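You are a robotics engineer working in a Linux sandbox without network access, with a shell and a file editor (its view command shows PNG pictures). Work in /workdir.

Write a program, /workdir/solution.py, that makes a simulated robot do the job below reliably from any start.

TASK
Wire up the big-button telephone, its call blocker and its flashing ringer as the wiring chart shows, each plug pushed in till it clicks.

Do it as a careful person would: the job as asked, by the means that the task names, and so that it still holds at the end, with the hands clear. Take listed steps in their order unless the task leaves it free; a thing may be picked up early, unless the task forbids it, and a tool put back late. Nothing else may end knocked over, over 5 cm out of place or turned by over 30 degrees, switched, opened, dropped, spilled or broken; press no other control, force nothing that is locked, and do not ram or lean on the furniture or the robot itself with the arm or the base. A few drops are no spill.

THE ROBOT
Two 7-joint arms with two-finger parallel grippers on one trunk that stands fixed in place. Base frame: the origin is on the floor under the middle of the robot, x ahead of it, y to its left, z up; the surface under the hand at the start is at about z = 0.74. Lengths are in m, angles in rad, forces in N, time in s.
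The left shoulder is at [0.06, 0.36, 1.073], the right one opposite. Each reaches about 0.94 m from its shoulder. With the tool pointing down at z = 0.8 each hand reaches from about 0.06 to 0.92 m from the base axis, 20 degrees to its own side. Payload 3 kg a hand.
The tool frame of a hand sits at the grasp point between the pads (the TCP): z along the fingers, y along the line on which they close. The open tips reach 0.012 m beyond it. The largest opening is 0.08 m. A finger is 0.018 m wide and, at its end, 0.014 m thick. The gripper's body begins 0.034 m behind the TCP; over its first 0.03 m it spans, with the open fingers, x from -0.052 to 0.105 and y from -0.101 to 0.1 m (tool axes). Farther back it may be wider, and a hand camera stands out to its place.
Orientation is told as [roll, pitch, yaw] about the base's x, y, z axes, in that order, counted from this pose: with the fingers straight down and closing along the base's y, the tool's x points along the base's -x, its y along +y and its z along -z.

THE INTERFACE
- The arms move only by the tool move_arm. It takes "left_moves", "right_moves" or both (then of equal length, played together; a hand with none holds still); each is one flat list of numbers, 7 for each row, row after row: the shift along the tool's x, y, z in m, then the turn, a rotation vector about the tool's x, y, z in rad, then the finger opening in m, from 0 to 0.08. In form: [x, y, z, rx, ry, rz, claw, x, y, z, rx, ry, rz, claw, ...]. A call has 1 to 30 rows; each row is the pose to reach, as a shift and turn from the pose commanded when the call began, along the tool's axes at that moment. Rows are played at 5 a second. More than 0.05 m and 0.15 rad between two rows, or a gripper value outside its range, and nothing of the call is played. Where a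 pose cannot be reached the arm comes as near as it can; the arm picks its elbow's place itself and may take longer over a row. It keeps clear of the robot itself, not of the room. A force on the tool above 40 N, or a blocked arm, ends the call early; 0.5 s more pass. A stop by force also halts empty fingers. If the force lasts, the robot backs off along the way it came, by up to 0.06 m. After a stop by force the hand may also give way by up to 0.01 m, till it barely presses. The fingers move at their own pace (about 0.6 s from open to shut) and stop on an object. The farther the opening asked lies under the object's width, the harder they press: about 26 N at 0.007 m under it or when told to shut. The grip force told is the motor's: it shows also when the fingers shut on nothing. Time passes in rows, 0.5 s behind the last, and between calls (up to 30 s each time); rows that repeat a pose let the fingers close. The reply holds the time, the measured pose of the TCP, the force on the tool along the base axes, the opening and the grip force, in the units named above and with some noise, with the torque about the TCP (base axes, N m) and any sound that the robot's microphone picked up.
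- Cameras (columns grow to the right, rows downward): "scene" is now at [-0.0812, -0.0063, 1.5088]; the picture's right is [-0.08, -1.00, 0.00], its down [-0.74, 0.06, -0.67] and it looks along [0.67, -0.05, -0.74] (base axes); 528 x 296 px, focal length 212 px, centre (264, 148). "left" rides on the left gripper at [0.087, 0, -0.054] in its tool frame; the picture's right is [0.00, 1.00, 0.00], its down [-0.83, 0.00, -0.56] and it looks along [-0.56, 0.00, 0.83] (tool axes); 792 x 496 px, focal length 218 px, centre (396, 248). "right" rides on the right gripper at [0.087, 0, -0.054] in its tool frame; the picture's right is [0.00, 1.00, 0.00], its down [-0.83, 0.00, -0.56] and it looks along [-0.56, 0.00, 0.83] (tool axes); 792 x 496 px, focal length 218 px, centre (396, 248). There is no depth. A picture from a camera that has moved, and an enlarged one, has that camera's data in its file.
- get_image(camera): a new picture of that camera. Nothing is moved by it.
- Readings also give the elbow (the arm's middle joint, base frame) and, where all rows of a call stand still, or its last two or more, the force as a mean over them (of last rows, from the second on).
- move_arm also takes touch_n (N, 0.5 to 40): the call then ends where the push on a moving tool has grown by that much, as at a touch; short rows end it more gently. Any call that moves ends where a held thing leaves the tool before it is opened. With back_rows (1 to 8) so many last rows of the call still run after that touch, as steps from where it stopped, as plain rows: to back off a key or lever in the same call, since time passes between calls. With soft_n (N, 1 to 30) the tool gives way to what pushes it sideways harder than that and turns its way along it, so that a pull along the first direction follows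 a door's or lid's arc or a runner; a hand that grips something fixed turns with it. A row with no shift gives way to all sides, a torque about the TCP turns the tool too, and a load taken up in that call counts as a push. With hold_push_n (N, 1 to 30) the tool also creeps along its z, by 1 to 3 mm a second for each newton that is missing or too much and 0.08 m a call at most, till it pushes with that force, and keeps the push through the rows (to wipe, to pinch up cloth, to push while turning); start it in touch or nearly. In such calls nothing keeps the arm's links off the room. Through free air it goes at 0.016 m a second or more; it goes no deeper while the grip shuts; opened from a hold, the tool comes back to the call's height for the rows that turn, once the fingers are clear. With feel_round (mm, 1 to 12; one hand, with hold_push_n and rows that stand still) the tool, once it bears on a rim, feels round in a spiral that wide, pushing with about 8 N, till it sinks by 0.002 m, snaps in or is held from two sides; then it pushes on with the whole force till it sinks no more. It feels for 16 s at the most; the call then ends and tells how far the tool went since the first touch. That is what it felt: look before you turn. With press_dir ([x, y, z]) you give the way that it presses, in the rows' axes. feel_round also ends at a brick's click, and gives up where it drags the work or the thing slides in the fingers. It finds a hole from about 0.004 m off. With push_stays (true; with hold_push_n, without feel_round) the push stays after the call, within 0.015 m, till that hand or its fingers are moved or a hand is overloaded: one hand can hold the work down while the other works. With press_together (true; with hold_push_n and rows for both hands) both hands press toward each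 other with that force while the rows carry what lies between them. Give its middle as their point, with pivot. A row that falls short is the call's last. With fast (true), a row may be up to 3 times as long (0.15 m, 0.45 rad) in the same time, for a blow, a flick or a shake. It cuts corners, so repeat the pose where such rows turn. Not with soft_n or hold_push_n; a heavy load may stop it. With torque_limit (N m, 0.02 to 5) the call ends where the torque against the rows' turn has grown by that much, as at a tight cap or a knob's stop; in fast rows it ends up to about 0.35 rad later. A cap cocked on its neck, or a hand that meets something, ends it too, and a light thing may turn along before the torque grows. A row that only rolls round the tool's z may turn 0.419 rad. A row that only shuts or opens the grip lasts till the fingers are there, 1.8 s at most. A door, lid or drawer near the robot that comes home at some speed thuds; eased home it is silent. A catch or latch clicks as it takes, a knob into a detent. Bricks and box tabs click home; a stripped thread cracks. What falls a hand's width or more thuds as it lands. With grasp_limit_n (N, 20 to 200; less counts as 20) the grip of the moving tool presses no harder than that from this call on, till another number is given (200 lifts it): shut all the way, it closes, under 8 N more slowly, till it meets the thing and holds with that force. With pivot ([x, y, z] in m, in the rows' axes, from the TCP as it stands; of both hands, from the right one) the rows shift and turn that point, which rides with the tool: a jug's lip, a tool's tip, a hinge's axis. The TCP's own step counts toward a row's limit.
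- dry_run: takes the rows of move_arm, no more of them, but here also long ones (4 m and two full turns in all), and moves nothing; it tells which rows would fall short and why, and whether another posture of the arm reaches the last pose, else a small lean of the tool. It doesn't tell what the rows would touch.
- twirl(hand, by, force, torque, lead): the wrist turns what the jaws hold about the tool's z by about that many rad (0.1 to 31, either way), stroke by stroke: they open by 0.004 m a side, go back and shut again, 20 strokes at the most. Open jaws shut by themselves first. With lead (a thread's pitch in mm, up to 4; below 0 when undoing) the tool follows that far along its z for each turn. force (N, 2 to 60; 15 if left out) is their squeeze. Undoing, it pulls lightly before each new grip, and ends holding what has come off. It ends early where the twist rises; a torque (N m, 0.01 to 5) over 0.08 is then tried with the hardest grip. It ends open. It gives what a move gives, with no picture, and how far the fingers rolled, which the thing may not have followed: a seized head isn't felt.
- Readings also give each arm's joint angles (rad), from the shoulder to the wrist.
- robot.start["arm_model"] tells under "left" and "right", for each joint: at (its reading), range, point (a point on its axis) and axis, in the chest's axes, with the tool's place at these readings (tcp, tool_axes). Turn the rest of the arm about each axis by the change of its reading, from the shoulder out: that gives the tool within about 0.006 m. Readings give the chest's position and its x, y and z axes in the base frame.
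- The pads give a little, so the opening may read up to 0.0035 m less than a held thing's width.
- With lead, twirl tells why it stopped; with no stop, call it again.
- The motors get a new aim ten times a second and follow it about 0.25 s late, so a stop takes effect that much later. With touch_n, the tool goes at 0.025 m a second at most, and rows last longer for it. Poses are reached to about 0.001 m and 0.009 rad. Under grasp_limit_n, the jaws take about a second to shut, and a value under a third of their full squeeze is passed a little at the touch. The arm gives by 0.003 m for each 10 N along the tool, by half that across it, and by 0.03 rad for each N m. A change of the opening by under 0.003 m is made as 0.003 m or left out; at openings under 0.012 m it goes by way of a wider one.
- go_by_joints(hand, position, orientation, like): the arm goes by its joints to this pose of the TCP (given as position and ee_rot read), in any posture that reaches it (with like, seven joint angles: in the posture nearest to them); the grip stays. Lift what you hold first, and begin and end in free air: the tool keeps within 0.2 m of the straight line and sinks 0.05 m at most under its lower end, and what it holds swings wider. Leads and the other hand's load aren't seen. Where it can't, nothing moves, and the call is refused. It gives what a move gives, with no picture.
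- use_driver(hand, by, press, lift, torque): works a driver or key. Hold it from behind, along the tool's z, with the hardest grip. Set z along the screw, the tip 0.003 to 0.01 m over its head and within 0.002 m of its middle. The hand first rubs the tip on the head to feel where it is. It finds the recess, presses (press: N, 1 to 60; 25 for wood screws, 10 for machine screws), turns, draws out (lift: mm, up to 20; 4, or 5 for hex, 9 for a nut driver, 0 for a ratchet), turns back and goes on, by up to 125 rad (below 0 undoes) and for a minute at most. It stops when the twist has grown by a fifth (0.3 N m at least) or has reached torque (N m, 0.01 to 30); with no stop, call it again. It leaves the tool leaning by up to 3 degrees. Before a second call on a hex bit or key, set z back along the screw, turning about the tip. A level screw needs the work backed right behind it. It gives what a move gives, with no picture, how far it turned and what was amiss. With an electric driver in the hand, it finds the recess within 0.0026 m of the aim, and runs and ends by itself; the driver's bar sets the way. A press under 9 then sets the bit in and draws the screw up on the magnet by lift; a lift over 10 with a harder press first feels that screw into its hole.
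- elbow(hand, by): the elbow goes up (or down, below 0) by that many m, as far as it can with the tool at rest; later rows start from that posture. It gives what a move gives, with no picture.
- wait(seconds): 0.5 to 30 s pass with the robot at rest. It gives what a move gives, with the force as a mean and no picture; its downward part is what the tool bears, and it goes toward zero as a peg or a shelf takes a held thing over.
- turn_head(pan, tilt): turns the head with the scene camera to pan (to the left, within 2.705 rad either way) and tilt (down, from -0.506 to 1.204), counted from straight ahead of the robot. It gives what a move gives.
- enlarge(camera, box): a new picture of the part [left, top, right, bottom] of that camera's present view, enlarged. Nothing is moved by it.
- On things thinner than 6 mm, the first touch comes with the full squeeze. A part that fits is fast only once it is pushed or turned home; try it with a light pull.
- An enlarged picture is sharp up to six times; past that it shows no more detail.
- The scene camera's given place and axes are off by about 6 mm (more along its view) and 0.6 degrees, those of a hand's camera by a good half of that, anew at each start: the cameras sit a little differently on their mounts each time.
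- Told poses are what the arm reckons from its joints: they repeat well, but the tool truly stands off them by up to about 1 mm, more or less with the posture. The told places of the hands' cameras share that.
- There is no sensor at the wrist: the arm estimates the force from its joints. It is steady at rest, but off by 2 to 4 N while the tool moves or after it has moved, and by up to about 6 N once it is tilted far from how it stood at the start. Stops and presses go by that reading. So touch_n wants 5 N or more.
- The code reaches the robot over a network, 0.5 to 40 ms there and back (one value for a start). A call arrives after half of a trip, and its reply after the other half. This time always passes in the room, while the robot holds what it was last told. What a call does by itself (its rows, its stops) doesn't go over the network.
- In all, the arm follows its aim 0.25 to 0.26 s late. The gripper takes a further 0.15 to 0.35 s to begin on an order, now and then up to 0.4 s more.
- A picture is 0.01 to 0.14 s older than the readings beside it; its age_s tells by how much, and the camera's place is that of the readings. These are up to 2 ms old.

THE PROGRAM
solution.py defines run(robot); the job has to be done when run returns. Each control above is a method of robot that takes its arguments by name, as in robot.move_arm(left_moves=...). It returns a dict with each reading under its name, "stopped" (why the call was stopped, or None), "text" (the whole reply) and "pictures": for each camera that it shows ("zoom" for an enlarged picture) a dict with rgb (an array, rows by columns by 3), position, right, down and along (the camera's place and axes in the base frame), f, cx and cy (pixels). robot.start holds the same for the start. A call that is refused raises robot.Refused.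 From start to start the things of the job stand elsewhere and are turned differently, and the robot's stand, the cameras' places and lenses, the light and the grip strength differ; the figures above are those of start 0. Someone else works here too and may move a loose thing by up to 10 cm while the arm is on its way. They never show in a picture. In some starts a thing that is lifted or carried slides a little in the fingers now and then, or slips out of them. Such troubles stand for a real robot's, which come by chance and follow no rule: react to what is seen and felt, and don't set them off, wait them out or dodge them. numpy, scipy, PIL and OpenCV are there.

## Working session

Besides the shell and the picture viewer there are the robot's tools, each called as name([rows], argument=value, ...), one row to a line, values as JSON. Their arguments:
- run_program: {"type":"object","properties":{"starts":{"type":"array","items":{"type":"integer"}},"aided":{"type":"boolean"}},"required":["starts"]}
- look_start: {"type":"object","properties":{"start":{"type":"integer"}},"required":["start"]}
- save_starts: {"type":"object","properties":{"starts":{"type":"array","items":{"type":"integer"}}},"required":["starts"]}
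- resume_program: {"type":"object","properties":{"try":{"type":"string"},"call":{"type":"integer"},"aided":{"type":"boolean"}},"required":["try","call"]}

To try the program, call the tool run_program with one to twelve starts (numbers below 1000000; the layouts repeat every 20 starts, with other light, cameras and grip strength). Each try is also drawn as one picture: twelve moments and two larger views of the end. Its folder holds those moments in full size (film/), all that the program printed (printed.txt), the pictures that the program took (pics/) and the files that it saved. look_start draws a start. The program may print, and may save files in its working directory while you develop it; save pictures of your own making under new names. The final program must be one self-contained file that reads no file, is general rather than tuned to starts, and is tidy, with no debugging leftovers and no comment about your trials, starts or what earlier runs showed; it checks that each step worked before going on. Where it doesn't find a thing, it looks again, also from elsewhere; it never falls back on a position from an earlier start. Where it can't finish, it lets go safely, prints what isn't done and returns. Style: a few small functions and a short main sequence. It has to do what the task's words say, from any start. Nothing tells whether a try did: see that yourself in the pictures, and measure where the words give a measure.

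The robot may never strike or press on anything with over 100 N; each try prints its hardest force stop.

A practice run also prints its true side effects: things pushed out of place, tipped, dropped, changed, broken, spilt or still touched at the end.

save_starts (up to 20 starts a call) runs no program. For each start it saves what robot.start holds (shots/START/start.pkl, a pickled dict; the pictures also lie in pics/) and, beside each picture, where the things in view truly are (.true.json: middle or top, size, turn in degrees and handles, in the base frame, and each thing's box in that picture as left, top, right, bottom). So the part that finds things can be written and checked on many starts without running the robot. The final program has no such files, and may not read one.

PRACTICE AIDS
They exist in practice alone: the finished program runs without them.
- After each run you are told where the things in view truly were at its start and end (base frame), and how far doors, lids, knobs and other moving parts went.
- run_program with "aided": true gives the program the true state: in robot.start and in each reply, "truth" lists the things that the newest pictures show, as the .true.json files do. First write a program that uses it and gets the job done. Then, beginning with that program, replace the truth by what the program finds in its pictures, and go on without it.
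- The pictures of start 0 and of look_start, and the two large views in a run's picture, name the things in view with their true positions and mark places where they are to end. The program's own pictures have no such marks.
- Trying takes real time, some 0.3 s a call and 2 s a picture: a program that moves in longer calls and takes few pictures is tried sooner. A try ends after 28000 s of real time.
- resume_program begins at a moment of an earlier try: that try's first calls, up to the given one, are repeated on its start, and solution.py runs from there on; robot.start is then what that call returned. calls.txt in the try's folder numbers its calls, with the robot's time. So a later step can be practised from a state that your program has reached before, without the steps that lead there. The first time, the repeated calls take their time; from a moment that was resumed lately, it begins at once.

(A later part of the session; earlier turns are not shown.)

```bash
cd /workdir && cat src/c_act.py
```

```text
# ---------------------------------------------------------------- the bench

TILTS = (0.12, 0.3, 0.4)  # forward tilts of the fingers; the greater reach farther and clear the handset
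HOLD_BACK = 0.005  # the TCP grips this far behind the middle of a plug's body
LANE_D, CARRY_H = 0.115, 0.065
DRAG_TILT, PARTING = 0.4, 0.03
RESEATS, MAX_STEPS = 3, 70
PROBES = [(0, 0), (0, -2.2), (0, 2.2), (-2, 0), (2, 0), (0, -4.4), (0, 4.4), (0, 6.6), (0, -6.6)]  # mm aside, up
GRIPPER = np.array([(x, y, -0.034) for x in (-0.018, 0.018) for y in np.arange(-0.1, 0.101, 0.005)]
                   + [(x, y, z) for x, z in ((-0.052, -0.046), (0.087, -0.041)) for y in (-0.018, 0, 0.018)]
                   + [(x, y, z) for x in (-0.009, 0.009) for y, z in
                      ((-0.026, 0.012), (0, 0.012), (0.026, 0.012), (-0.045, -0.012), (0.045, -0.012))])

Attempt = namedtuple("Attempt", "lead centre way", defaults=[None])  # without a lead: a spot that the fingers went for


class Bench:
    """The hands, where the devices stand, which sockets have their plugs and what has been tried."""

    def __init__(self, robot):
        self.hands = [Hand(robot, "left"), Hand(robot, "right")]
        self.row = self.phone = None
        self.wired = set()
        self.unclicked = {}  # wired sockets without a click, and how often each was tried again
        self.attempts, self.last_step = [], None
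        self.viewpoints = itertools.cycle((0.0, 0.03, -0.03))

    def frame(self, socket):
        return self.phone if socket.name.startswith("telephone") else self.row

    def hands_for(self, point):
        return self.hands[::1 if point[1] > 0 else -1]

    def open_sockets(self, lead):
        return [socket for socket in SOCKETS if socket.lead == lead and socket not in self.wired]

    def strike_off(self, socket):
        self.wired.remove(socket)
        self.unclicked.pop(socket, None)

    def anchor(self, lead):
        """Where the cable leaves the socket if one end of the lead is plugged in."""
        ends = [socket for socket in self.wired if socket.lead == lead]
        return self.frame(ends[0]).point(ends[0].s, 0.036, PLUG_H) if ends else None

    def in_socket(self, plug):
        """Whether what looks like a loose plug is one that is plugged in."""
        return any(distance(plug.centre, self.frame(socket).point(socket.s, 0.015, PLUG_H)) < 0.03
                   for socket in self.wired if socket.lead == plug.lead)

    def tried(self, lead, at=None, way=None):
        """How often a lead was tackled since a plug of it last went in: at all, at one place or in one way."""
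        return sum(old.lead == lead and (at is None or distance(old.centre, at) < 0.012) and way in (None, old.way)
                   for old in self.attempts)

    def clearance(self, position, yaw, tilt):
        """How far the gripper stays off the devices and the plugs in them."""
        row, phone = self.row, self.phone
        blocks = [(row, -0.034, 0.034, 0, 0.058), (row, 0.08, 0.365, 0, 0.062), (row, 0.66, 0.78, 0, 0.06),
                  (row, 0.73, 0.77, -0.03, 0.09), (phone, 0.41, 0.61, 0, 0.06), (phone, 0.545, 0.595, -0.008, 0.092)]
        blocks += [(self.frame(socket), socket.s - 0.008, socket.s + 0.008, 0.036, 0.035) for socket in self.wired]
        points = position + GRIPPER @ attitude(yaw, tilt).T
        gaps = []
        for frame, left, right, front, top in blocks:
            s, d, h = frame.place(points).T
            gaps.append(np.max([left - s, s - right, d - front, h - top], axis=0).min())
        return min(gaps)

    def tilts_at(self, socket):
        """The tilts with which the gripper has room at a socket."""
        frame = self.frame(socket)
        room = {tilt: self.clearance(*seated_pose(frame, frame.point(socket.s, 0, SOCKET_H), tilt)) for tilt in TILTS}
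        return [tilt for tilt in TILTS if room[tilt] >= min(0.0025, max(room.values()))]

    def hemmed_in(self, part, margin=0.005):
        return self.clearance(*grasp_pose(part, TILTS[0])) < margin

    def hold_on(self, part, tilt, margin=0.005):
        """A pose to grip a part in, clear of the devices; askew if need be, as the jaws straighten it."""
        position, yaw, tilt = grasp_pose(part, tilt)
        for skew in (0, 0.25, 0.5):
            turned = yaw + np.clip(self.row.yaw - yaw, -skew, skew)
            if self.clearance(position, turned, tilt) > margin:
                return position, turned, tilt
        return None

    def withdraw(self, hand):
        """Lift a hand away from the devices and untwist its arm if need be."""
        s, d, h = self.row.place(hand.position)
        away = self.row.point(s, max(d, 0.17), 0.2)
        if h < 0.17:
            with contextlib.suppress(Setback):
                hand.travel(away, self.row.yaw, 0.0)
        if abs(hand.read("joint angles")[[2, 4]]).max() > 0.8:
            note("unwind", hand.name, hand.read("joint angles"))
            hand.unwind(away, self.row.yaw)
        hand.opening = 0.08

    def look_down(self, hand, s):
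        hand.travel(self.row.point(s, 0.06, 0.18), self.row.yaw, -0.2, rest=1)
        return hand.look(self.row.point(s, 0.145), 1.6)

    def survey(self):
        """Map the table from four places, other ones each time; the hands end up out of each other's way."""
        middle, views = 0.375 + next(self.viewpoints), []
        for hand in sorted(self.hands, key=lambda hand: abs(self.row.place(hand.position)[0] - middle)):
            self.withdraw(hand)
            if hand.name == "right":
                self.phone = find_telephone(hand, self.row)
            views += [self.look_down(hand, middle - hand.side * aside) for aside in (0.15, 0.44)]
        return Map(views, self.row, self.phone)


# ---------------------------------------------------------------- handling

def tips_below(tilt):
    return 0.012 * np.cos(tilt) + 0.009 * abs(np.sin(tilt))


def grasp_pose(part, tilt):
    return part.centre - HOLD_BACK * heading(part.yaw) + (tips_below(tilt) + 0.001 - PLUG_H) * UP, part.yaw, tilt


def hover_pose(part):
    return np.r_[(part.centre + 0.055 * heading(part.yaw))[:2], TRAVEL_Z], part.yaw, -0.05


def seated_pose(frame, mouth, tilt):
    return grasp_pose(Part(None, mouth - BODY_LENGTH / 2 * heading(frame.yaw), frame.yaw, None), tilt)


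def touch_down(hand, position, yaw, tilt):
    """Lower the fingertips till they touch; returns how far above the table that was."""
    hand.travel(position + 0.06 * UP, yaw, tilt)
    hand.go(position + 0.018 * UP, touch_n=SNAG_N)
    if not hand.shift(-0.021 * UP, rows=11, touch_n=6):
        hand.shift(-0.002 * UP, rows=2, touch_n=5)
    return hand.position[2] + 0.001 - position[2]


def rise(hand):
    """Lift the empty fingers; just over the devices they open wide, to shed any cable that hangs on a pad."""
    for height in (TABLE_Z + 0.075, TRAVEL_Z):
        if hand.shift(max(height - hand.position[2], 0.001) * UP, rows=4, touch_n=SNAG_N):
            hand.wary = 3
        if hand.position[2] > TABLE_Z + 0.07 and hand.opening < 0.08:
            hand.grip(0.08)


def look_closely(bench, hand, part, yaw):
    """The same part as seen from close above."""
    hand.travel(*hover_pose(part._replace(yaw=yaw)), rest=1)
    close = Map([hand.look(part.centre, 1.6)], bench.row, bench.phone)
    if part.width == CABLE_WIDTH:
        seen = [piece._replace(yaw=part.yaw + wrap(2 * (piece.yaw - part.yaw)) / 2) for piece in close.cable(part.lead)]
    else:
        seen = [plug._replace(yaw=part.yaw + wrap(plug.yaw - part.yaw)) for plug in close.plugs(part.lead)]
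    found = min(seen, key=lambda other: distance(other.centre, part.centre), default=None)
    note("close", found and (bench.row.place(found.centre), found.yaw - bench.row.yaw, close.clutter(found)), image=crop_map(close, seen, part))
    if not found or distance(found.centre, part.centre) > 0.02 or abs(found.yaw - part.yaw) > 0.6:
        raise Setback(f"the {part.lead} lead does not lie as it seemed")
    return found


def pick(bench, hand, part, tilt, squarely=False):
    """Take a part by its sides and lift it; returns the height at which it was gripped."""
    hand.opening = part.width + 0.008
    part = look_closely(bench, hand, part, part.yaw)
    pose = bench.hold_on(part, tilt, 0.002)
    if not pose:
        raise Setback(f"the {part.lead} lead lies too near to the devices")
    hand.opening += 0.022 * abs(pose[1] - part.yaw)
    excess = touch_down(hand, *pose)
    if excess > (0.0025 if squarely else 0.4 * part.width + 0.0005):
        note("excess", excess)
        raise Setback(f"something is in the way of the fingers at the {part.lead} lead")
    hand.shift(0.0007 * UP)
    gap = hand.grip(0)
    note("grip", excess, pose[1] - part.yaw, gap, hand.read("gripper_force"), bench.row.place(hand.position))
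    if part.width > PLUG_THICKNESS and abs(gap + 0.0005 - PLUG_THICKNESS) < 0.0012:
        put_down(hand)
        lay_flat(bench, part)
        raise Setback(f"the {part.lead} plug stood on its narrow side")
    if abs(gap + 0.001 - part.width) > 0.002:
        raise Setback(f"the fingers did not close on the {part.lead} lead")
    s, d, h = bench.row.place(hand.position)
    hand.go(bench.row.point(s, d, CARRY_H), touch_n=SNAG_N)
    return h


def put_down(hand):
    """Set what the hand holds on the table and lift the open fingers off it."""
    if hand.holding:
        hand.shift((TABLE_Z + tips_below(hand.tilt) + 0.004 - hand.position[2]) * UP, rows=14, touch_n=6)
    if hand.opening < 0.02:
        hand.grip(0.022)
    if hand.position[2] < TRAVEL_Z - 0.005:
        rise(hand)


def carry(bench, hand, place, yaw):
    """Take what is held low over the table, first away from the devices, and stop if it snags."""
    s, d, _ = bench.row.place(hand.position)
    to_s, to_d, _ = bench.row.place(place)
    if d < LANE_D - 0.02:
        hand.go(bench.row.point(s + 0.3 * (to_s - s), min(LANE_D, to_d), CARRY_H), touch_n=SNAG_N)
    hand.go(bench.row.point(to_s, to_d, CARRY_H), yaw, touch_n=SNAG_N)


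def drag_pose(point, yaw, tilt):
    """The pose that puts the lowest edge of the shut fingertips on the table at a point."""
    edge = 0.012 * np.sin(tilt) - np.copysign(0.009, tilt) * np.cos(tilt)
    return point - edge * heading(yaw) + (tips_below(tilt) + 0.001 - PLUG_H) * UP, yaw, tilt


def drag(hand, pose, way):
    """Draw the shut fingertips along just above the table, or bearing lightly on what they came down on."""
    hand.opening = 0
    excess = touch_down(hand, *pose)
    if excess > 0.005:
        stopped = hand.shift(way, rows=16, hold_push_n=4, press_dir=(hand.axes.T @ -UP).tolist())
    else:
        hand.shift(0.002 * UP)
        stopped = hand.shift(way, rows=16, touch_n=SNAG_N)
    note("drag", excess, bool(stopped))
    hand.shift(0.005 * UP - 0.002 * way / np.linalg.norm(way))
    rise(hand)


def probe(hand, frame, home, tip, offset):
    """Offer the plug gently, a little off the socket's middle; returns how far its tip went in."""
    ahead = heading(frame.yaw)
    hand.shift(min((home - hand.position) @ ahead - tip - 0.005, 0) * ahead)
    for _ in range(2):
        hand.go(home - (tip + 0.007) * ahead + np.array(offset) @ frame.axes[::2] / 1000, rest=1)
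    if not hand.holding:
        raise Setback("the plug slipped out of the fingers")
    hand.shift((tip + 0.006) * ahead, rows=9, touch_n=9)
    note("probe", offset, frame.place(hand.position) - frame.place(home), hand.read("contact_force"))
    return tip - (home - hand.position) @ ahead


def find_mouth(hand, frame, home, tip):
    """Feel the tip of the held plug into the socket; returns whether it went in."""
    hand.go(home - (tip + 0.012) * heading(frame.yaw), touch_n=SNAG_N)
    depths = {}
    for offset in PROBES:
        depths[offset] = probe(hand, frame, home, tip, offset)
        face = np.median(list(depths.values()))
        if hand.clicked or depths[offset] > np.clip(face + 0.003, 0.002, tip / 2 - 0.003):
            return True
    return probe(hand, frame, home, tip, max(depths, key=depths.get)) > face + 0.0015


def wiggle(hand, frame):
    """Ease a plug that binds, by a small spiral across the push."""
    radii = np.r_[np.linspace(0.0005, 0.003, 26), 0, 0]
    spiral = [radius * heading(0.9 * step) @ frame.axes[[0, 2, 1]] for step, radius in enumerate(radii)]
    return hand.play([[*hand.axes.T @ offset, 0, 0, 0, hand.opening] for offset in spiral])


def push(hand, frame, limit):
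    """Push on, yielding sideways, till it clicks, stands firm or reaches a limit; returns whether it stood firm."""
    ahead, firm = heading(frame.yaw), 0
    for _ in range(70):
        force = hand.read("contact_force")
        if hand.clicked or firm >= 2 or (limit - hand.position) @ ahead < 0:
            break
        if -force @ ahead > PUSH_N:
            firm += 2 if wiggle(hand, frame) else 1
        elif hand.shift(0.001 * ahead + 0.0003 * (force - force @ ahead * ahead), rest=1):
            firm = 2
    note("push", hand.clicked, firm, (hand.position - limit) @ ahead, frame.axes @ hand.read("contact_force"))
    hand.shift(0.00025 * hand.read("contact_force"), rows=2)
    return firm >= 2


def press_from_behind(hand, frame, width):
    """Let the plug find its own line in the socket, and press on its back with a finger each side of the cable."""
    ahead, d = heading(frame.yaw), frame.place(hand.position)[1]
    level = SOCKET_H + 0.012 * np.cos(hand.tilt) - 0.009 * np.sin(hand.tilt)
    behind = hand.position - 0.036 * ahead
    hand.grip(width + 0.006)
    hand.shift(-0.036 * ahead, rows=4, touch_n=SNAG_N)
    for lower in (0.001, 0.003, -0.001):
        for _ in range(2):
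            hand.go(np.r_[behind[:2], frame.origin[2] + level - lower], rest=1)
        hand.grip(0.0085)
        hand.shift(0.03 * ahead, rows=14, touch_n=8)
        firm = push(hand, frame, frame.point(0, d + 0.004))
        note("press", hand.clicked, firm, frame.place(hand.position)[1] - d, hand.read("finger_gap"))
        if hand.clicked or not firm:
            return
        behind = hand.position - 0.004 * ahead


def seat(bench, hand, socket):
    """Push the held plug, whose tip is in its socket, till it clicks, and let it go."""
    frame, kind = bench.frame(socket), LEADS[socket.lead]
    bench.wired.add(socket)
    bench.unclicked.setdefault(socket, 0)
    push(hand, frame, hand.position + 0.042 * heading(frame.yaw))
    if not hand.clicked:
        press_from_behind(hand, frame, kind.width)
    if hand.clicked:
        del bench.unclicked[socket]
        bench.attempts = [old for old in bench.attempts if old.lead != socket.lead]
    hand.grip(kind.width + 0.009)
    hand.shift(-0.006 * heading(frame.yaw))
    rise(hand)


def reseat(bench, socket):
    """Take hold again of a plug that has not clicked, and draw it out; push it on where the device would come along."""
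    frame, width = bench.frame(socket), LEADS[socket.lead].width
    bench.unclicked[socket] += 1
    mouth = frame.point(socket.s, 0.005, SOCKET_H)
< truncated lines 320-422 >
... plug is mover else plug for plug in plugs]
            if (mover.width and crowded(job.plug, [other]) and (mover.centre - stayer.centre) @ aside > -0.003
                    and 0.04 < bench.row.place(moved.centre)[1] < 0.225):
                yield (2 * crowded(after[0], after[1:]) + crowded(moved, [plug for plug in after if plug is not moved])
                       + 1.5 * bench.hemmed_in(moved) + 3 * fenced(bench, moved, job.socket, finished(bench), 0.015)
                       + 2 * bench.tried(None, mover.centre)), mover, turn


def nudge(bench, plug, turn, start, length):
    """Draw a fingertip sideways over a plug's top, from a start counted from its middle; returns whether it could."""
    aside, hand = heading(plug.yaw + turn), bench.hands_for(plug.centre)[0]
    yaw = bench.row.yaw + wrap(2 * (plug.yaw + turn - bench.row.yaw)) / 2
    tilt = -DRAG_TILT * (aside @ heading(yaw))
    path = [drag_pose(plug.centre + way * aside, yaw, tilt) for way in (start, length)]
    if min(bench.clearance(*pose) for pose in path) < 0.005 or not hand.reaches(path):
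        return False
    note("part", plug.lead, start, tilt)
    bench.attempts.append(Attempt(None, plug.centre))
    plug = look_closely(bench, hand, plug, yaw)
    drag(hand, drag_pose(plug.centre + start * aside, yaw, tilt), length * aside)
    return True


def separate(bench, job):
    """Make room for a finger between two plugs that lie side by side."""
    options = sorted(partings(bench, job), key=lambda parting: parting[0])
    if not any(nudge(bench, mover, turn, -0.005, PARTING) for _, mover, turn in options):
        raise NoWay(f"the {job.plug.lead} plug cannot be parted from the others")


def lay_flat(bench, plug):
    """Roll a plug that stands on its narrow side; the tries to connect it so far do not count against that way."""
    bench.attempts = [old._replace(way=None) if old.way is connect else old for old in bench.attempts]
    turn = np.pi / 2 * (-1) ** (bench.tried(plug.lead) // 2)
    if not nudge(bench, plug, turn, 0, 0.022):
        nudge(bench, plug, -turn, 0, 0.022)


def move_by_body(bench, job):
    """Take the plug and lay it in a better place."""
    tilts = [tilt for tilt in TILTS if bench.hold_on(job.plug, tilt)]
    lay_elsewhere(bench, job, [(0, job.plug, tilt) for tilt in tilts[:1]])


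def move_by_cable(bench, job):
    """Pinch the cable behind a plug that cannot be taken, and lay the plug in a better place."""
    anchor, holds = bench.anchor(job.plug.lead), []
    for piece, turn in itertools.product(job.table.cable(job.plug.lead), (0, np.pi)):
        piece = piece._replace(yaw=wrap(piece.yaw + turn))
        apart = distance(piece.centre, job.plug.centre)
        raised = anchor is not None and distance(piece.centre, anchor) < 0.08
        if 0.03 < apart < 0.32 and abs(piece.yaw - bench.row.yaw) < 2 and not (raised or bench.hemmed_in(piece)):
            holds.append((15 * apart + 2 * job.table.clutter(piece) + 5 * crowded(piece, job.others)
                          + 5 * fenced(bench, piece, job.socket, finished(bench), 0.005)
                          + 2 * bench.tried(None, piece.centre), piece, 0.0))
    lay_elsewhere(bench, job, sorted(holds, key=lambda hold: hold[0])[:4])


def lay_elsewhere(bench, job, holds):
    """Carry out the best move that a hand can make with one of the holds."""
    moves = [(cost + more, part, target, tilt) for cost, part, tilt in holds for more, target in places(bench, job, part)]
    for cost, part, target, tilt in sorted(moves, key=lambda move: move[0])[:30]:
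        for hand in bench.hands_for(part.centre):
            if hand.reaches([hover_pose(part), grasp_pose(part, tilt), grasp_pose(target, tilt)]):
                note("tug" if part.width == CABLE_WIDTH else "move", cost, bench.row.place(part.centre)[:2], bench.row.place(target.centre)[:2], target.yaw - part.yaw)
                bench.attempts.append(Attempt(None, part.centre))
                pick(bench, hand, part, tilt)
                carry(bench, hand, grasp_pose(target, tilt)[0], target.yaw)
                return put_down(hand)
    raise NoWay(f"the {job.plug.lead} lead offers no hold")


def places(bench, job, part):
    """Where a held part could be laid so that the plug lies well, each with its cost."""
    plug, row, anchor = job.plug, bench.row, bench.anchor(job.plug.lead)
    earlier = list(LEADS)[:list(LEADS).index(plug.lead)] + finished(bench)
    slack = LEADS[plug.lead].length - 0.08 - distance(part.centre, plug.centre)
    pull = 0.13 * heading(plug.yaw) * draped(bench, job) * (part is plug)
    for s, d, turn in itertools.product(row.place(plug.centre)[0] + np.arange(-0.15, 0.16, 0.025),
                                        np.arange(0.07, 0.22, 0.018), (0, -0.5, 0.5, -1.1, 1.1)):
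        laid = plug._replace(centre=row.point(s, d, PLUG_H), yaw=wrap(plug.yaw + turn))
        target = part._replace(centre=laid.centre + Rotation.from_rotvec(turn * UP).apply(part.centre - plug.centre),
                               yaw=part.yaw + turn)
        way = laid.centre - plug.centre
        taut = anchor is not None and distance(target.centre, anchor) > max(slack, distance(part.centre, anchor))
        on_table = -0.13 < s < 0.9 and all(row.place(point)[1] < 0.235
                                           for point in (target.centre, laid.centre - 0.06 * heading(laid.yaw)))
        if (on_table and np.linalg.norm(way) > 0.025 and not taut
                and not bench.hemmed_in(target) and not bench.hemmed_in(laid, 0.015)):
            yield (5 * distance(way, pull) + 4 * max(-way @ heading(plug.yaw), 0) + 3 * abs(s - job.socket.s)
                   + 0.5 * abs(turn) + 5 * max(abs(laid.yaw - row.yaw) - 1.6, 0) + job.table.clutter(laid)
                   + 4 * crowded(laid, job.others) + crowded(laid, job.others, 0.015)
                   + 6 * fenced(bench, laid, job.socket, earlier, 0.048)), target


# ---------------------------------------------------------------- choosing

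def finished(bench):
    return [lead for lead in LEADS if not bench.open_sockets(lead)]


def crowded(part, plugs, margin=0.0):
    """On how many of these plugs a finger would come down beside a part."""
    axes, count = np.array([heading(part.yaw), heading(part.yaw + np.pi / 2)]), 0
    for other in plugs:
        line = other.centre + np.linspace(-0.014, 0.022, 7)[:, None] * heading(other.yaw)
        along, across = abs((line - part.centre) @ axes.T + [HOLD_BACK, 0]).T - other.width / 2 - margin
        count += int(((along < 0.009) & (across < part.width / 2 + 0.017)).any())
    return count


def fenced(bench, part, socket, leads, margin):
    """Whether the loop of one of these leads, plugged in, cuts a part off from its socket."""
    s, d, _ = bench.row.place(part.centre)
    for lead in leads:
        left, right = (other.s for other in SOCKETS if other.lead == lead)
        if not left <= socket.s <= right:
            for at, extra in ((s, margin), ((s + socket.s) / 2, 0.005)):
                if np.hypot((2 * at - left - right) / (right - left + 2 * extra), d / (LEADS[lead].loop + extra)) < 1:
                    return True
    return False


def runs_off(bench, job, border):
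    """Whether a lead that nothing holds leaves the map at a border, with its other plug not to be seen."""
    lead = job.plug.lead
    return (bench.anchor(lead) is None and all(other.lead != lead for other in job.others)
            and any(abs(bench.row.place(piece.centre)[1] - border) < 0.025
                    and distance(piece.centre, job.plug.centre) > 0.04 for piece in job.table.cable(lead)))


def dangles(bench, job):
    return runs_off(bench, job, TABLE_D)


def draped(bench, job):
    """Whether the other end of the lead seems to lie on or between the devices."""
    return bench.tried(job.plug.lead) < 3 and runs_off(bench, job, 0.02) and not dangles(bench, job)


def hidden_end(bench, table, lead):
    """Follow a cable to where its plug, which is not seen, must be."""
    points = [piece.centre for piece in table.cable(lead)]
    anchor = bench.anchor(lead)
    chain = points[len(points) // 2:][:1] if anchor is None else [anchor]
    while points:
        points.sort(key=lambda point: distance(point, chain[-1]))
        if distance(points[0], chain[-1]) > 0.06:
            break
        chain.append(points.pop(0))
    if len(chain) < 4:
        return None
    way = chain[-1] - chain[-4]
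    yaw = np.arctan2(way[1], way[0])
    return Part(lead, chain[-1] + 0.08 * heading(yaw), yaw, 0.0)


def list_jobs(bench, table):
    """A job for each loose plug; the left end of a lead goes to its left socket."""
    plugs, jobs = [], []
    for lead in LEADS:
        wanted = len(bench.open_sockets(lead))
        if wanted:
            seen = [plug for plug in table.plugs(lead) if not bench.in_socket(plug)][:wanted]
            plugs += seen or filter(None, [hidden_end(bench, table, lead)])
    for plug in plugs:
        sockets = bench.open_sockets(plug.lead)
        job = Job(plug, sockets[-1], table, [other for other in plugs if other is not plug])
        mate = next((other.centre for other in job.others if other.lead == plug.lead), plug.centre - heading(plug.yaw))
        leftmost = (plug.centre - mate) @ bench.row.axes[0] < 0
        jobs.append(job._replace(socket=sockets[0]) if leftmost and not dangles(bench, job) else job)
    return jobs


def obstructed(job):
    return crowded(job.plug, job.others) > 0 or job.table.covered(job.plug) > 0.6


def effort(bench, job):
    """An end that pulls its lead along is better to begin with than one that pushes it, or one at the telephone."""
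    plug, frame = job.plug, bench.frame(job.socket)
    backwards = (plug.centre - frame.point(job.socket.s, 0.1)) @ heading(plug.yaw)
    return np.clip(25 * backwards, 0, 3) + (frame is bench.phone) + obstructed(job) + bench.tried(plug.lead, plug.centre)


def choose(bench, jobs):
    """The next job, and whether its plug only has to make way for the loop of another lead."""
    for job in jobs:
        if job.plug.width and dangles(bench, job) and bench.tried(job.plug.lead) < 6:
            return job, False
    lead = min((job.plug.lead for job in jobs), key=lambda lead: bench.tried(lead) // 10)
    in_the_way = [job for job in jobs if job.plug.width and bench.tried(job.plug.lead) < 8
                  and fenced(bench, job.plug, job.socket, [lead], 0.035)
                  and bench.tried(job.plug.lead, job.plug.centre) < (2 if bench.anchor(lead) is None else 4)]
    own = [job for job in jobs if job.plug.lead == lead]
    return min(in_the_way or own, key=lambda job: effort(bench, job)), bool(in_the_way)


def ways_for(bench, job):
    """The ways that suit how a plug lies, the best first; one that is named twice gets twice the tries."""
    plug = job.plug
    if not plug.width:
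        return [move_by_cable] * 3 + [sweep]
    if fenced(bench, plug, job.socket, finished(bench), 0.005):
        return [move_by_cable] * 3 + [rake, connect, sweep]
    if not any(bench.hold_on(plug, tilt) for tilt in TILTS):
        return [rake, rake, move_by_cable, sweep]
    if dangles(bench, job):
        return [separate] * crowded(plug, job.others) + [connect, connect, move_by_cable]
    if crowded(plug, job.others):
        return [separate, separate, move_by_body, move_by_cable, rake]
    if obstructed(job) and bench.last_step != (move_by_body, plug.lead):
        return [move_by_body, move_by_cable, connect, rake]
    if draped(bench, job) or job.table.clutter(plug) > 0.6 and bench.tried(plug.lead) < 4:
        return [move_by_body, connect]
    return [connect, move_by_body, move_by_cable, rake]


def tackle(bench, job, making_way):
    """Take a plug a step on, in the way that has been tried least, above all where it lies now."""
    plug = job.plug
    note("chosen", plug.lead + "*" * making_way, *bench.row.place(plug.centre), plug.yaw - bench.row.yaw, job.table.covered(plug))
    ways = [way for way in ways_for(bench, job) if not (making_way and way is connect)]
    wear = {way: (bench.tried(plug.lead, plug.centre, way) + bench.tried(plug.lead, way=way) // 4) // ways.count(way)
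            for way in ways}
    bench.last_step = None
    for way in sorted(wear, key=wear.get):
        bench.attempts.append(Attempt(plug.lead, plug.centre, way))
        with contextlib.suppress(NoWay):
            way(bench, job)
            bench.last_step = way, plug.lead
            return
        bench.attempts.pop()
    bench.attempts.append(Attempt(plug.lead, plug.centre))


def check_sockets(bench, table):
    """Strike off the sockets that no longer show their plugs."""
    for socket in list(bench.wired):
        frame = bench.frame(socket)
        share = table.seated(socket.lead, frame.point(socket.s, np.linspace(0.016, 0.03, 8), SOCKET_H + 0.003))
        if share < 0.6: note("doubt", socket.name, share)
        if share < 0.35 or bench.unclicked.get(socket, RESEATS) < RESEATS:
            hand = bench.hands[int(socket.s > 0.375)]
            parked = hand.position, hand.yaw, hand.tilt
            with contextlib.suppress(Setback):
                locate_socket(hand, socket, frame)
                note("unwired", socket.name)
                bench.strike_off(socket)
            hand.travel(*parked)


# ---------------------------------------------------------------- main sequence

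def set_up(bench):
    for hand in bench.hands:
        calibrate(hand)
    bench.row = find_row(bench.hands)


def work_on(bench):
    """Look the table over and take one step; returns False once every socket has its plug."""
    table = bench.survey()
    check_sockets(bench, table)
    jobs = list_jobs(bench, table)
    note("survey", image=draw_map(table, [job.plug for job in jobs])[0], data=state(bench, table))
    halfway = [socket for socket, count in bench.unclicked.items() if count < RESEATS]
    if halfway:
        reseat(bench, halfway[0])
    elif jobs:
        tackle(bench, *choose(bench, jobs))
    else:
        return len(bench.wired) < len(SOCKETS)
    return True


def report(bench):
    for socket in SOCKETS:
        if socket not in bench.wired:
            print(f"Not done: the {socket.lead} lead is not plugged into {socket.name}.")
        elif socket in bench.unclicked:
            print(f"Not done: the {socket.lead} plug in {socket.name} has not clicked.")
    if len(bench.wired) == len(SOCKETS) and not bench.unclicked:
        print("Done: all ten plugs have clicked in.")


def run(robot):
    robot = Spy(robot)
    bench = Bench(robot)
    for _ in range(MAX_STEPS):
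        try:
            if bench.row is None:
                set_up(bench)
            if not work_on(bench):
                break
        except (Setback, robot.Refused) as setback:
            note("SETBACK", setback)
            for hand in bench.hands:
                put_down(hand)
    note("end", len(bench.wired), len(bench.unclicked))
    report(bench)
```

```bash
cd /workdir && sed -n 312,425p src/c_act.py
```

```text
    rise(hand)


def reseat(bench, socket):
    """Take hold again of a plug that has not clicked, and draw it out; push it on where the device would come along."""
    frame, width = bench.frame(socket), LEADS[socket.lead].width
    bench.unclicked[socket] += 1
    mouth = frame.point(socket.s, 0.005, SOCKET_H)
    hand = bench.hands_for(mouth)[0]
    position, yaw, tilt = seated_pose(frame, mouth, bench.tilts_at(socket)[0])
    hand.opening, hand.clicked = width + 0.016, False
    hand.travel(position + 0.04 * UP, yaw, tilt)
    hand.go(position, touch_n=8)
    note("reseat", socket.name)
    if abs(hand.grip(0) - width) > 0.003:
        raise Setback(f"the fingers did not close on the plug in {socket.name}")
    if frame is bench.phone or bench.unclicked[socket] % 2:
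        return seat(bench, hand, socket)
    if not hand.shift(-0.05 * heading(yaw), rows=14, touch_n=PUSH_N) and hand.holding:
        bench.strike_off(socket)
    put_down(hand)


# ---------------------------------------------------------------- ways to tackle a plug

Job = namedtuple("Job", "plug socket table others")  # a plug, its socket, the map and the other loose plugs


def connect(bench, job):
    """Find the socket, fetch the plug and click it in."""
    plug, socket = job.plug, job.socket
    frame, (hand, tilt) = bench.frame(socket), plan_connection(bench, job)
    ahead = heading(frame.yaw)
    home = seated_pose(frame, locate_socket(hand, socket, frame), tilt)[0]
    grip_h = pick(bench, hand, plug, tilt, squarely=bench.tried(plug.lead) < 5 and not dangles(bench, job))
    home[2] = bench.row.origin[2] + grip_h + SOCKET_H - PLUG_H
    carry(bench, hand, frame.point(socket.s, LANE_D), frame.yaw)
    hand.clicked = False
    if not find_mouth(hand, frame, home, LEADS[plug.lead].tip):
        hand.shift(-0.05 * ahead, rows=5, touch_n=SNAG_N)
        raise Setback(f"the plug did not go into {socket.name}")
    seat(bench, hand, socket)


def plan_connection(bench, job):
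    """A hand and a tilt that serve both at the plug and at its socket."""
    frame = bench.frame(job.socket)
    mouth = frame.point(job.socket.s, 0, SOCKET_H)
    for hand, tilt in itertools.product(bench.hands_for(mouth), bench.tilts_at(job.socket)):
        hold = bench.hold_on(job.plug, tilt)
        path = [hover_pose(job.plug), hold, (frame.point(job.socket.s, LANE_D, CARRY_H), frame.yaw, tilt),
                seated_pose(frame, mouth + 0.02 * heading(frame.yaw), tilt)]
        if hold and hand.reaches(path):
            note("connect", hand.name, job.socket.name, tilt)
            return hand, tilt
    raise NoWay(f"no hand gets the {job.plug.lead} plug to {job.socket.name}")


def rake(bench, job):
    """Draw a plug away from the devices with the backs of the shut fingers."""
    plug, row = job.plug, bench.row
    out = row.axes[1]
    start = plug.centre - 0.016 * out
    while bench.clearance(*drag_pose(start, row.yaw, DRAG_TILT)) < 0.003:
        start = start + 0.001 * out
    askew = plug.yaw - row.yaw
    moved = plug._replace(centre=plug.centre + 0.02 * out,
                          yaw=plug.yaw + np.clip(2 * askew, -0.3, 0.3) * (abs(askew) < 1.3))
    while bench.hemmed_in(moved, 0.02) and row.place(moved.centre)[1] < 0.18:
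        moved = moved._replace(centre=moved.centre + 0.002 * out)
    if (start - plug.centre) @ out > 0.016 or row.place(moved.centre)[1] > 0.2:
        raise NoWay(f"the {plug.lead} plug cannot be drawn out")
    note("rake", plug.lead, row.place(start)[:2], (moved.centre - start) @ out)
    drag(bench.hands_for(start)[0], drag_pose(start, row.yaw, DRAG_TILT), ((moved.centre - start) @ out - 0.006) * out)


def sweeps(bench, job):
    """Strokes that draw a piece of the cable outward, short of the loops that are plugged in; each with its cost."""
    plug, row, out = job.plug, bench.row, bench.row.axes[1]
    ends = [end for end in (plug.centre, bench.anchor(plug.lead)) if end is not None]
    loops = job.table.things * sum(job.table.colours[lead] for lead in finished(bench))
    for piece in job.table.cable(plug.lead):
        start = piece.centre - 0.022 * out
        lane = job.table.patch(loops, start, row.yaw, -np.arange(-10, 250), np.arange(-20, 21))
        length = min(np.argmax(np.r_[lane.sum(0) > 3, True]) / 1000 - 0.03, 0.22 - row.place(start)[1])
        gain = sum(distance(start + length * out, end) - distance(piece.centre, end) for end in ends)
        if (length > 0.05 and gain > 0.02 and abs(heading(piece.yaw) @ out) < 0.7
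                and bench.clearance(*drag_pose(start, row.yaw, DRAG_TILT)) > 0.003):
            yield (-20 * min(gain, 0.12) + 3 * distance(piece.centre, plug.centre) + 3 * crowded(piece, job.others, 0.01)
                   + 2 * bench.tried(None, piece.centre)), piece, start, length * out


def sweep(bench, job):
    """Draw a plug that is out of the fingers' reach along by a bight of its cable."""
    for cost, piece, start, way in sorted(sweeps(bench, job), key=lambda stroke: stroke[0]):
        hand, pose = bench.hands_for(start)[0], drag_pose(start, bench.row.yaw, DRAG_TILT)
        if hand.reaches([pose, drag_pose(start + way, bench.row.yaw, DRAG_TILT)]):
            note("sweep", cost, bench.row.place(start)[:2], np.linalg.norm(way))
            bench.attempts.append(Attempt(None, piece.centre))
            return drag(hand, pose, way)
    raise NoWay(f"the {job.plug.lead} cable cannot be drawn outward")


def partings(bench, job):
    """Ways to slide the plug, or one that lies against it, sideways off the other; each with its cost."""
    plugs = [job.plug] + job.others
    for other, turn in itertools.product(job.others, (np.pi / 2, -np.pi / 2)):
        for mover, stayer in ((job.plug, other), (other, job.plug)):
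            aside = heading(mover.yaw + turn)
            moved = mover._replace(centre=mover.centre + PARTING * aside)
            after = [moved if plug is mover else plug for plug in plugs]
            if (mover.width and crowded(job.plug, [other]) and (mover.centre - stayer.centre) @ aside > -0.003
                    and 0.04 < bench.row.place(moved.centre)[1] < 0.225):
                yield (2 * crowded(after[0], after[1:]) + crowded(moved, [plug for plug in after if plug is not moved])
```

```bash
cd /workdir && cat lc.sh; sh lc.sh 037_start167 | cut -c1-260
```

```text
# compact log: sh lc.sh run_start [from note] [to note]
awk -v a=${2:-0} -v b=${3:-99999} '{n=substr($1,2)+0} n>=a && n<=b' runs/$1/log.txt | grep -E "\] (chosen|SETBACK|push|tug|rake|move|connect|stopped|doubt|unwired|press|reseat|part|snag|excess|heard (pop|thud)|lay|sweep)|drag.*True" | sed -e 's/  */ /g; s/\[ /[/g; s/\([0-9]\.[0-9][0-9][0-9]\)[0-9]*/\1/g; s/0\.\([0-9]\)/.\1/g; s/stopped stopped in//; s/the force on the tool passed its limit at//; s/(the readings.*//; s/SETBACK something is in the way.*/INWAY/; s/push True.*/OK/; s/rake .*/rake/; s/\(connect [lr]\)[a-z]*/\1/' | awk '/chosen/{printf "\n%s%s %s %s %s %.1f", $1,$2,$4,$5,$6,$8; next} {$1="";$2=""; printf " |%s", substr($0,3,46)}'; echo

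[11c30] white* .104 .037 1.3 |rake
[16c51] white* .108 .125 1.6 |move .444 [.108 .125] [.133 .178] .0
[22c78] grey -.014 .092 1.0 |connect l line terminal LINE .12 |OK
[35c126] grey .236 .129 -1.5 |move .812 [.236 .129] [.186 .178] .0
[41c153] grey .206 .178 -1.4 |move .678 [.206 .178] [.156 .214] .0 |row 2 (left hand): the held thing left the too |snag stopped in row 2 ( [-.001 .000 -.002] [.4 |SETBACK the left hand did not arrive
[50c178] grey .210 .172 -1.4 |connect l call blocker LINE .12 |excess .003 |INWAY
[60c205] grey .211 .172 -1.4 |tug .974 [.179 .178] [.154 .183] .0
[66c232] grey .192 .180 -1.3 |connect l call blocker LINE .12 |row 2 (left hand): the held thing left the too |snag stopped in row 2 ( [.000 -.000 -.002 ] [. |SETBACK the left hand did not arrive
[79c264] grey .198 .178 -1.3 |tug 1.472 [.151 .191 ] [.101 .172] .0
[85c292] white* .056 .153 1.7 |move 1.073 [.056 .153] [.106 .214] .0
[92c320] grey .159 .165 -1.6 |connect l call blocker LINE .12 |part grey 0 .4 |SETBACK the grey plug stood on its narrow side
[105c363] grey .156 .16 -1.3 |connect l call blocker LINE .12 |SETBACK the fingers did not close on the grey 
[115c394] grey .154 .158 -1.3 |move .307 [.154 .158] [.129 .16 ] .0 |SETBACK the fingers did not close on the grey 
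[122c419] grey .153 .159 -1.3 |tug 1.000 [.119 .167] [.094 .132] .0 |excess .012 |INWAY
[129c441] black .242 .04 1.4 |rake |drag -.000 True
[134c463] black .243 .106 1.8 |connect l call blocker 6 V .3 |OK
[146c517] black .452 .090 -1.4 |move 1.079 [.452 .090] [.402 .178 ] .0
[152c545] black .408 .179 -1.5 |connect l power block 6 V .12 |OK
[164c599] red* .572 .083 -1.4 |rake
[171c622] red* .578 .137 -1.6 |part white -.005 .4
[178c646] red* .578 .137 -1.6 |move .779 [.578 .137] [.678 .178] .0
[184c674] blue .74 .115 -1.4 |connect r flashing ringer BELL .4 |OK
[196c722] blue .437 .128 1.4 |move .814 [.437 .128] [.462 .124] .0
[202c749] white .093 .221 2.0 |part red -.005 -.4
[208c773] blue .462 .123 1.3 |connect r telephone BELL .3 |OK
[220c855] white .096 .220 2.0 |connect l call blocker PHONE .12 |OK
[233c906] white .634 .198 -1.9 |tug 3.483 [.528 .163] [.475 .234] .5 |excess .003 |INWAY |doubt call blocker PHONE .503
[241c928] white .639 .197 -1.8 |tug 4.757 [.514 .166] [.414 .174] .5 |excess .003 |INWAY |doubt call blocker PHONE .424
[249c950] white .652 .196 -1.8 |tug 4.328 [.537 .171] [.512 .189] .0 |excess .003 |INWAY |doubt call blocker PHONE .593
[257c972] white .664 .193 -1.7 |tug 5.305 [.499 .169] [.424 .189] .0 |excess .003 |INWAY |doubt call blocker PHONE .503
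[265c994] white .587 .185 -1.8 |connect r telephone LINE .12 |OK |doubt call blocker PHONE .505
[278c1041] red .681 .189 -1.5 |connect r flashing ringer 9 V .3 |OK |doubt call blocker PHONE .585
[291c1089] red .216 .157 1.5 |connect r power block 9 V .12 |excess .003 |INWAY |doubt call blocker PHONE .516
[302c1116] red .216 .157 1.5 |move .637 [.216 .157] [.241 .196] .0
[308c1143] red .242 .195 1.5 |connect r power block 9 V .12 |OK |doubt call blocker PHONE .556
[321c1196] grey .169 .171 -1.5 |connect l call blocker LINE .12 |SETBACK the fingers did not close on the grey  |doubt call blocker PHONE .576
[332c1227] grey .167 .169 -1.4 |move .350 [.167 .169] [.142 .178] .0 |SETBACK the fingers did not close on the grey  |doubt call blocker PHONE .532
[340c1252] grey .165 .168 -1.4 |tug .850 [.132 .172] [.107 .181] .0
[346c1279] grey .143 .182 -1.4 |connect l call blocker LINE .12 |SETBACK the fingers did not close on the grey  |doubt call blocker PHONE .529
[357c1310] grey .14 .183 -1.4 |connect l call blocker LINE .12 |SETBACK the fingers did not close on the grey  |doubt call blocker PHONE .501
[368c1341] grey .138 .184 -1.4 |move .342 [.138 .184] [.113 .142 ] .0 |SETBACK the fingers did not close on the grey 
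[375c1367] grey .139 .183 -1.4 |tug .835 [.106 .188] [.081 .147] .0
[381c1395] grey .109 .150 -1.1 |rake
[387c1417] grey .116 .177 -1.5 |rake
[393c1439] grey .118 .202 -1.9 |connect l call blocker LINE .12 |part grey 0 -.4 |SETBACK the grey plug stood on its narrow side
```

```bash
cd /workdir && grep -E "\] (grip|close|chosen grey)" runs/037_start167/log.txt | awk '{n=substr($1,2)+0} (n<130||n>320)' | cut -c1-200; cat sv.py pic.py
```

```text
[18 c54] close (array([0.105, 0.126, 0.006]), np.float64(1.570568206924239), np.float32(0.9543542))
[19 c60] grip 0.0034 0.0 0.014 31.7 [0.1102 0.125  0.0167]
[22 c78] chosen grey -0.0142 0.0929 0.006 1.047 0.0017
[27 c87] close (array([-0.015,  0.093,  0.006]), np.float64(1.04696943132594), np.float32(0.0011395296))
[28 c93] grip -0.0003 0.0 0.0143 32.2 [-0.0101  0.0956  0.0137]
[35 c126] chosen grey 0.236 0.1297 0.006 -1.4663 0.0002
[37 c129] close (array([0.236 , 0.1296, 0.006 ]), np.float64(-1.4488513990259497), np.float32(1.2345897))
[38 c135] grip 0.0033 0.0 0.0143 32.3 [0.2315 0.1292 0.0165]
[41 c153] chosen grey 0.206 0.1786 0.006 -1.4489 0.0003
[43 c156] close (array([0.208 , 0.1783, 0.006 ]), np.float64(-1.4837579840658386), np.float32(0.67518264))
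[44 c162] grip 0.0016 0.0 0.0143 31.6 [0.2031 0.178  0.0154]
[50 c178] chosen grey 0.2109 0.1724 0.006 -1.379 0.0001
[55 c187] close (array([0.212 , 0.1714, 0.006 ]), np.float64(-1.3790382289461773), np.float32(0.39580527))
[60 c205] chosen grey 0.211 0.1725 0.006 -1.379 0.0002
[62 c208] close (array([0.1763, 0.1783, 0.006 ]), np.float64(-1.353996051462896), np.float32(0.00027024833))
[63 c214] grip -0.0004 0.0 0.0035 32.6 [0.1723 0.1796 0.0129]
[66 c232] chosen grey 0.1922 0.1803 0.006 -1.3092 0.0001
[71 c241] close (array([0.1951, 0.1792, 0.006 ]), np.float64(-1.3266783513863472), np.float32(0.31181633))
[72 c247] grip 0.0013 0.0 0.0145 32.3 [0.1902 0.1807 0.0148]
[79 c264] chosen grey 0.1983 0.1785 0.006 -1.3092 0.0005
[81 c267] close (array([0.1548, 0.189 , 0.006 ]), np.float64(-1.3236671927789143), np.float32(0.0043796496))
[82 c274] grip 0.0 0.0 0.0032 32.5 [0.1498 0.1896 0.0125]
[87 c295] close (array([0.053 , 0.1542, 0.006 ]), np.float64(1.6752879620438985), np.float32(0.9324437))
[88 c301] grip 0.0033 0.0 0.0143 32.1 [0.0583 0.1534 0.0166]
[92 c320] chosen grey 0.159 0.1658 0.006 -1.5885 0.4313
[97 c329] close (array([0.164 , 0.1628, 0.006 ]), np.float64(-1.5361178616256679), np.float32(1.9805638))
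[98 c335] grip 0.0031 0.0 0.0118 32.1 [0.1589 0.1622 0.0165]
[100 c343] close (array([0.161, 0.167, 0.006]), np.float64(-1.571024446665555), np.float32(1.7243512))
[105 c363] chosen grey 0.1563 0.16 0.006 -1.3092 0.3086
[110 c372] close (array([0.159, 0.158, 0.006]), np.float64(-1.2917717663464627), np.float32(0.8913052))
[111 c378] grip 0.0032 0.0 0.0182 32.2 [0.1538 0.1594 0.0167]
[115 c394] chosen grey 0.154 0.1583 0.006 -1.2918 0.0091
[117 c397] close (array([0.1582, 0.1577, 0.006 ]), np.float64(-1.3266783513863472), np.float32(0.9723842))
[118 c403] grip 0.0033 0.0 0.0182 32.0 [0.1536 0.1593 0.0168]
[122 c419] chosen grey 0.1533 0.1592 0.006 -1.3267 0.1235
[124 c422] close (array([0.1345, 0.1638, 0.006 ]), np.float64(1.7881066562963082), np.float32(0.34834117))
[321 c1196] chosen grey 0.169 0.171 0.006 -1.4838 0.0059
[326 c1205] close (array([0.171, 0.17 , 0.006]), np.float64(-1.4837579840658386), np.float32(0.090289384))
[327 c1211] grip -0.0003 0.0 0.0173 32.3 [0.1665 0.17   0.0137]
[332 c1227] chosen grey 0.167 0.1691 0.006 -1.4489 0.0298
[334 c1230] close (array([0.17  , 0.1681, 0.006 ]), np.float64(-1.4663046915458955), np.float32(0.17526199))
[335 c1236] grip 0.0 0.0 0.018 32.1 [0.1658 0.1687 0.0137]
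[340 c1252] chosen grey 0.165 0.1687 0.006 -1.4314 0.0127
[342 c1255] close (array([0.1302, 0.1726, 0.006 ]), np.float64(-1.2934573545246855), np.float32(0.0017817817))
[343 c1261] grip -0.0002 0.0 0.0027 32.1 [0.1261 0.1742 0.0128]
[346 c1279] chosen grey 0.143 0.1829 0.006 -1.4314 0.007
[351 c1288] close (array([0.1451, 0.1821, 0.006 ]), np.float64(-1.4663046915458955), np.float32(0.10493699))
[352 c1294] grip -0.0002 0.0 0.018 31.8 [0.1398 0.182  0.0131]
[357 c1310] chosen grey 0.14 0.1833 0.006 -1.4139 0.0096
[362 c1319] close (array([0.1441, 0.1821, 0.006 ]), np.float64(-1.4488513990259497), np.float32(0.13473268))
[363 c1325] grip -0.0003 0.0 0.018 31.5 [0.1388 0.1826 0.0133]
[368 c1341] chosen grey 0.1382 0.1843 0.006 -1.3965 0.0077
[370 c1344] close (array([0.1431, 0.1821, 0.006 ]), np.float64(-1.4313981065060075), np.float32(0.14167166))
[371 c1351] grip -0.0002 0.0 0.018 32.0 [0.1376 0.1822 0.0131]
[375 c1367] chosen grey 0.139 0.1832 0.006 -1.3965 0.0053
[377 c1370] close (array([0.1035, 0.1873, 0.006 ]), np.float64(-1.2917497438015941), np.float32(8.144941e-05))
[378 c1377] grip -0.0002 0.0 0.0027 31.8 [0.0986 0.1885 0.0122]
[381 c1395] chosen grey 0.1098 0.1502 0.006 -1.1347 0.0019
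[387 c1417] chosen grey 0.1169 0.1771 0.006 -1.4663 0.0123
[393 c1439] chosen grey 0.1183 0.2022 0.006 -1.8677 0.0016
[398 c1448] close (array([0.1222, 0.2004, 0.006 ]), np.float64(-1.8851837120245334), np.float32(0.0))
[399 c1454] grip -0.0002 0.0 0.0125 32.0 [0.1177 0.1993 0.0139]
[401 c1462] close (array([0.1215, 0.1987, 0.006 ]), np.float64(-1.9026370045444774), np.float32(0.0))
import sys,glob,cv2,numpy as np
fs=sorted(glob.glob(f'/workdir/runs/{sys.argv[1]}/n*_survey.jpg')+glob.glob(f'/workdir/runs/{sys.argv[1]}/n*_end.jpg'),key=lambda f:int(f.split('/n')[-1].split('_')[0]))
a=int(sys.argv[2]) if len(sys.argv)>2 else 0; b=int(sys.argv[3]) if len(sys.argv)>3 else a+12
ims=[]
for f in fs[a:b]:
    im=cv2.imread(f)[:,20:1170]; im=cv2.resize(im,None,fx=.72,fy=.72,interpolation=cv2.INTER_AREA); cv2.putText(im,f.split('/n')[-1][:4],(2,14),0,.5,(255,255,255),1); im[-2:]=0; ims.append(im)
if len(ims)%2: ims.append(ims[0]*0)
n=len(ims)//2
cv2.imwrite('/workdir/tmp/v.png',np.hstack([np.vstack(ims[:n]),np.vstack(ims[n:])])); print(len(fs))
# python3 pic.py run_start call [call...] -> tmp/v.png with the pictures taken at those calls
import sys,glob,cv2,numpy as np
r='/workdir/runs/'+sys.argv[1]
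calls=[int(l.split()[0]) for l in open(r+'/calls.txt') if l.split()[-1] in('enlarge','get_image')]
fs=sorted((f for f in glob.glob(r+'/pics/*.png') if not f.split('/')[-1].startswith('000')),key=lambda f:int(f.split('/')[-1].split('_')[0]))
print(len(calls),len(fs))
ims=[cv2.resize(cv2.imread(fs[calls.index(int(c))]),(792,496)) for c in sys.argv[2:]]
cv2.imwrite('/workdir/tmp/v.png',np.hstack(ims))
```

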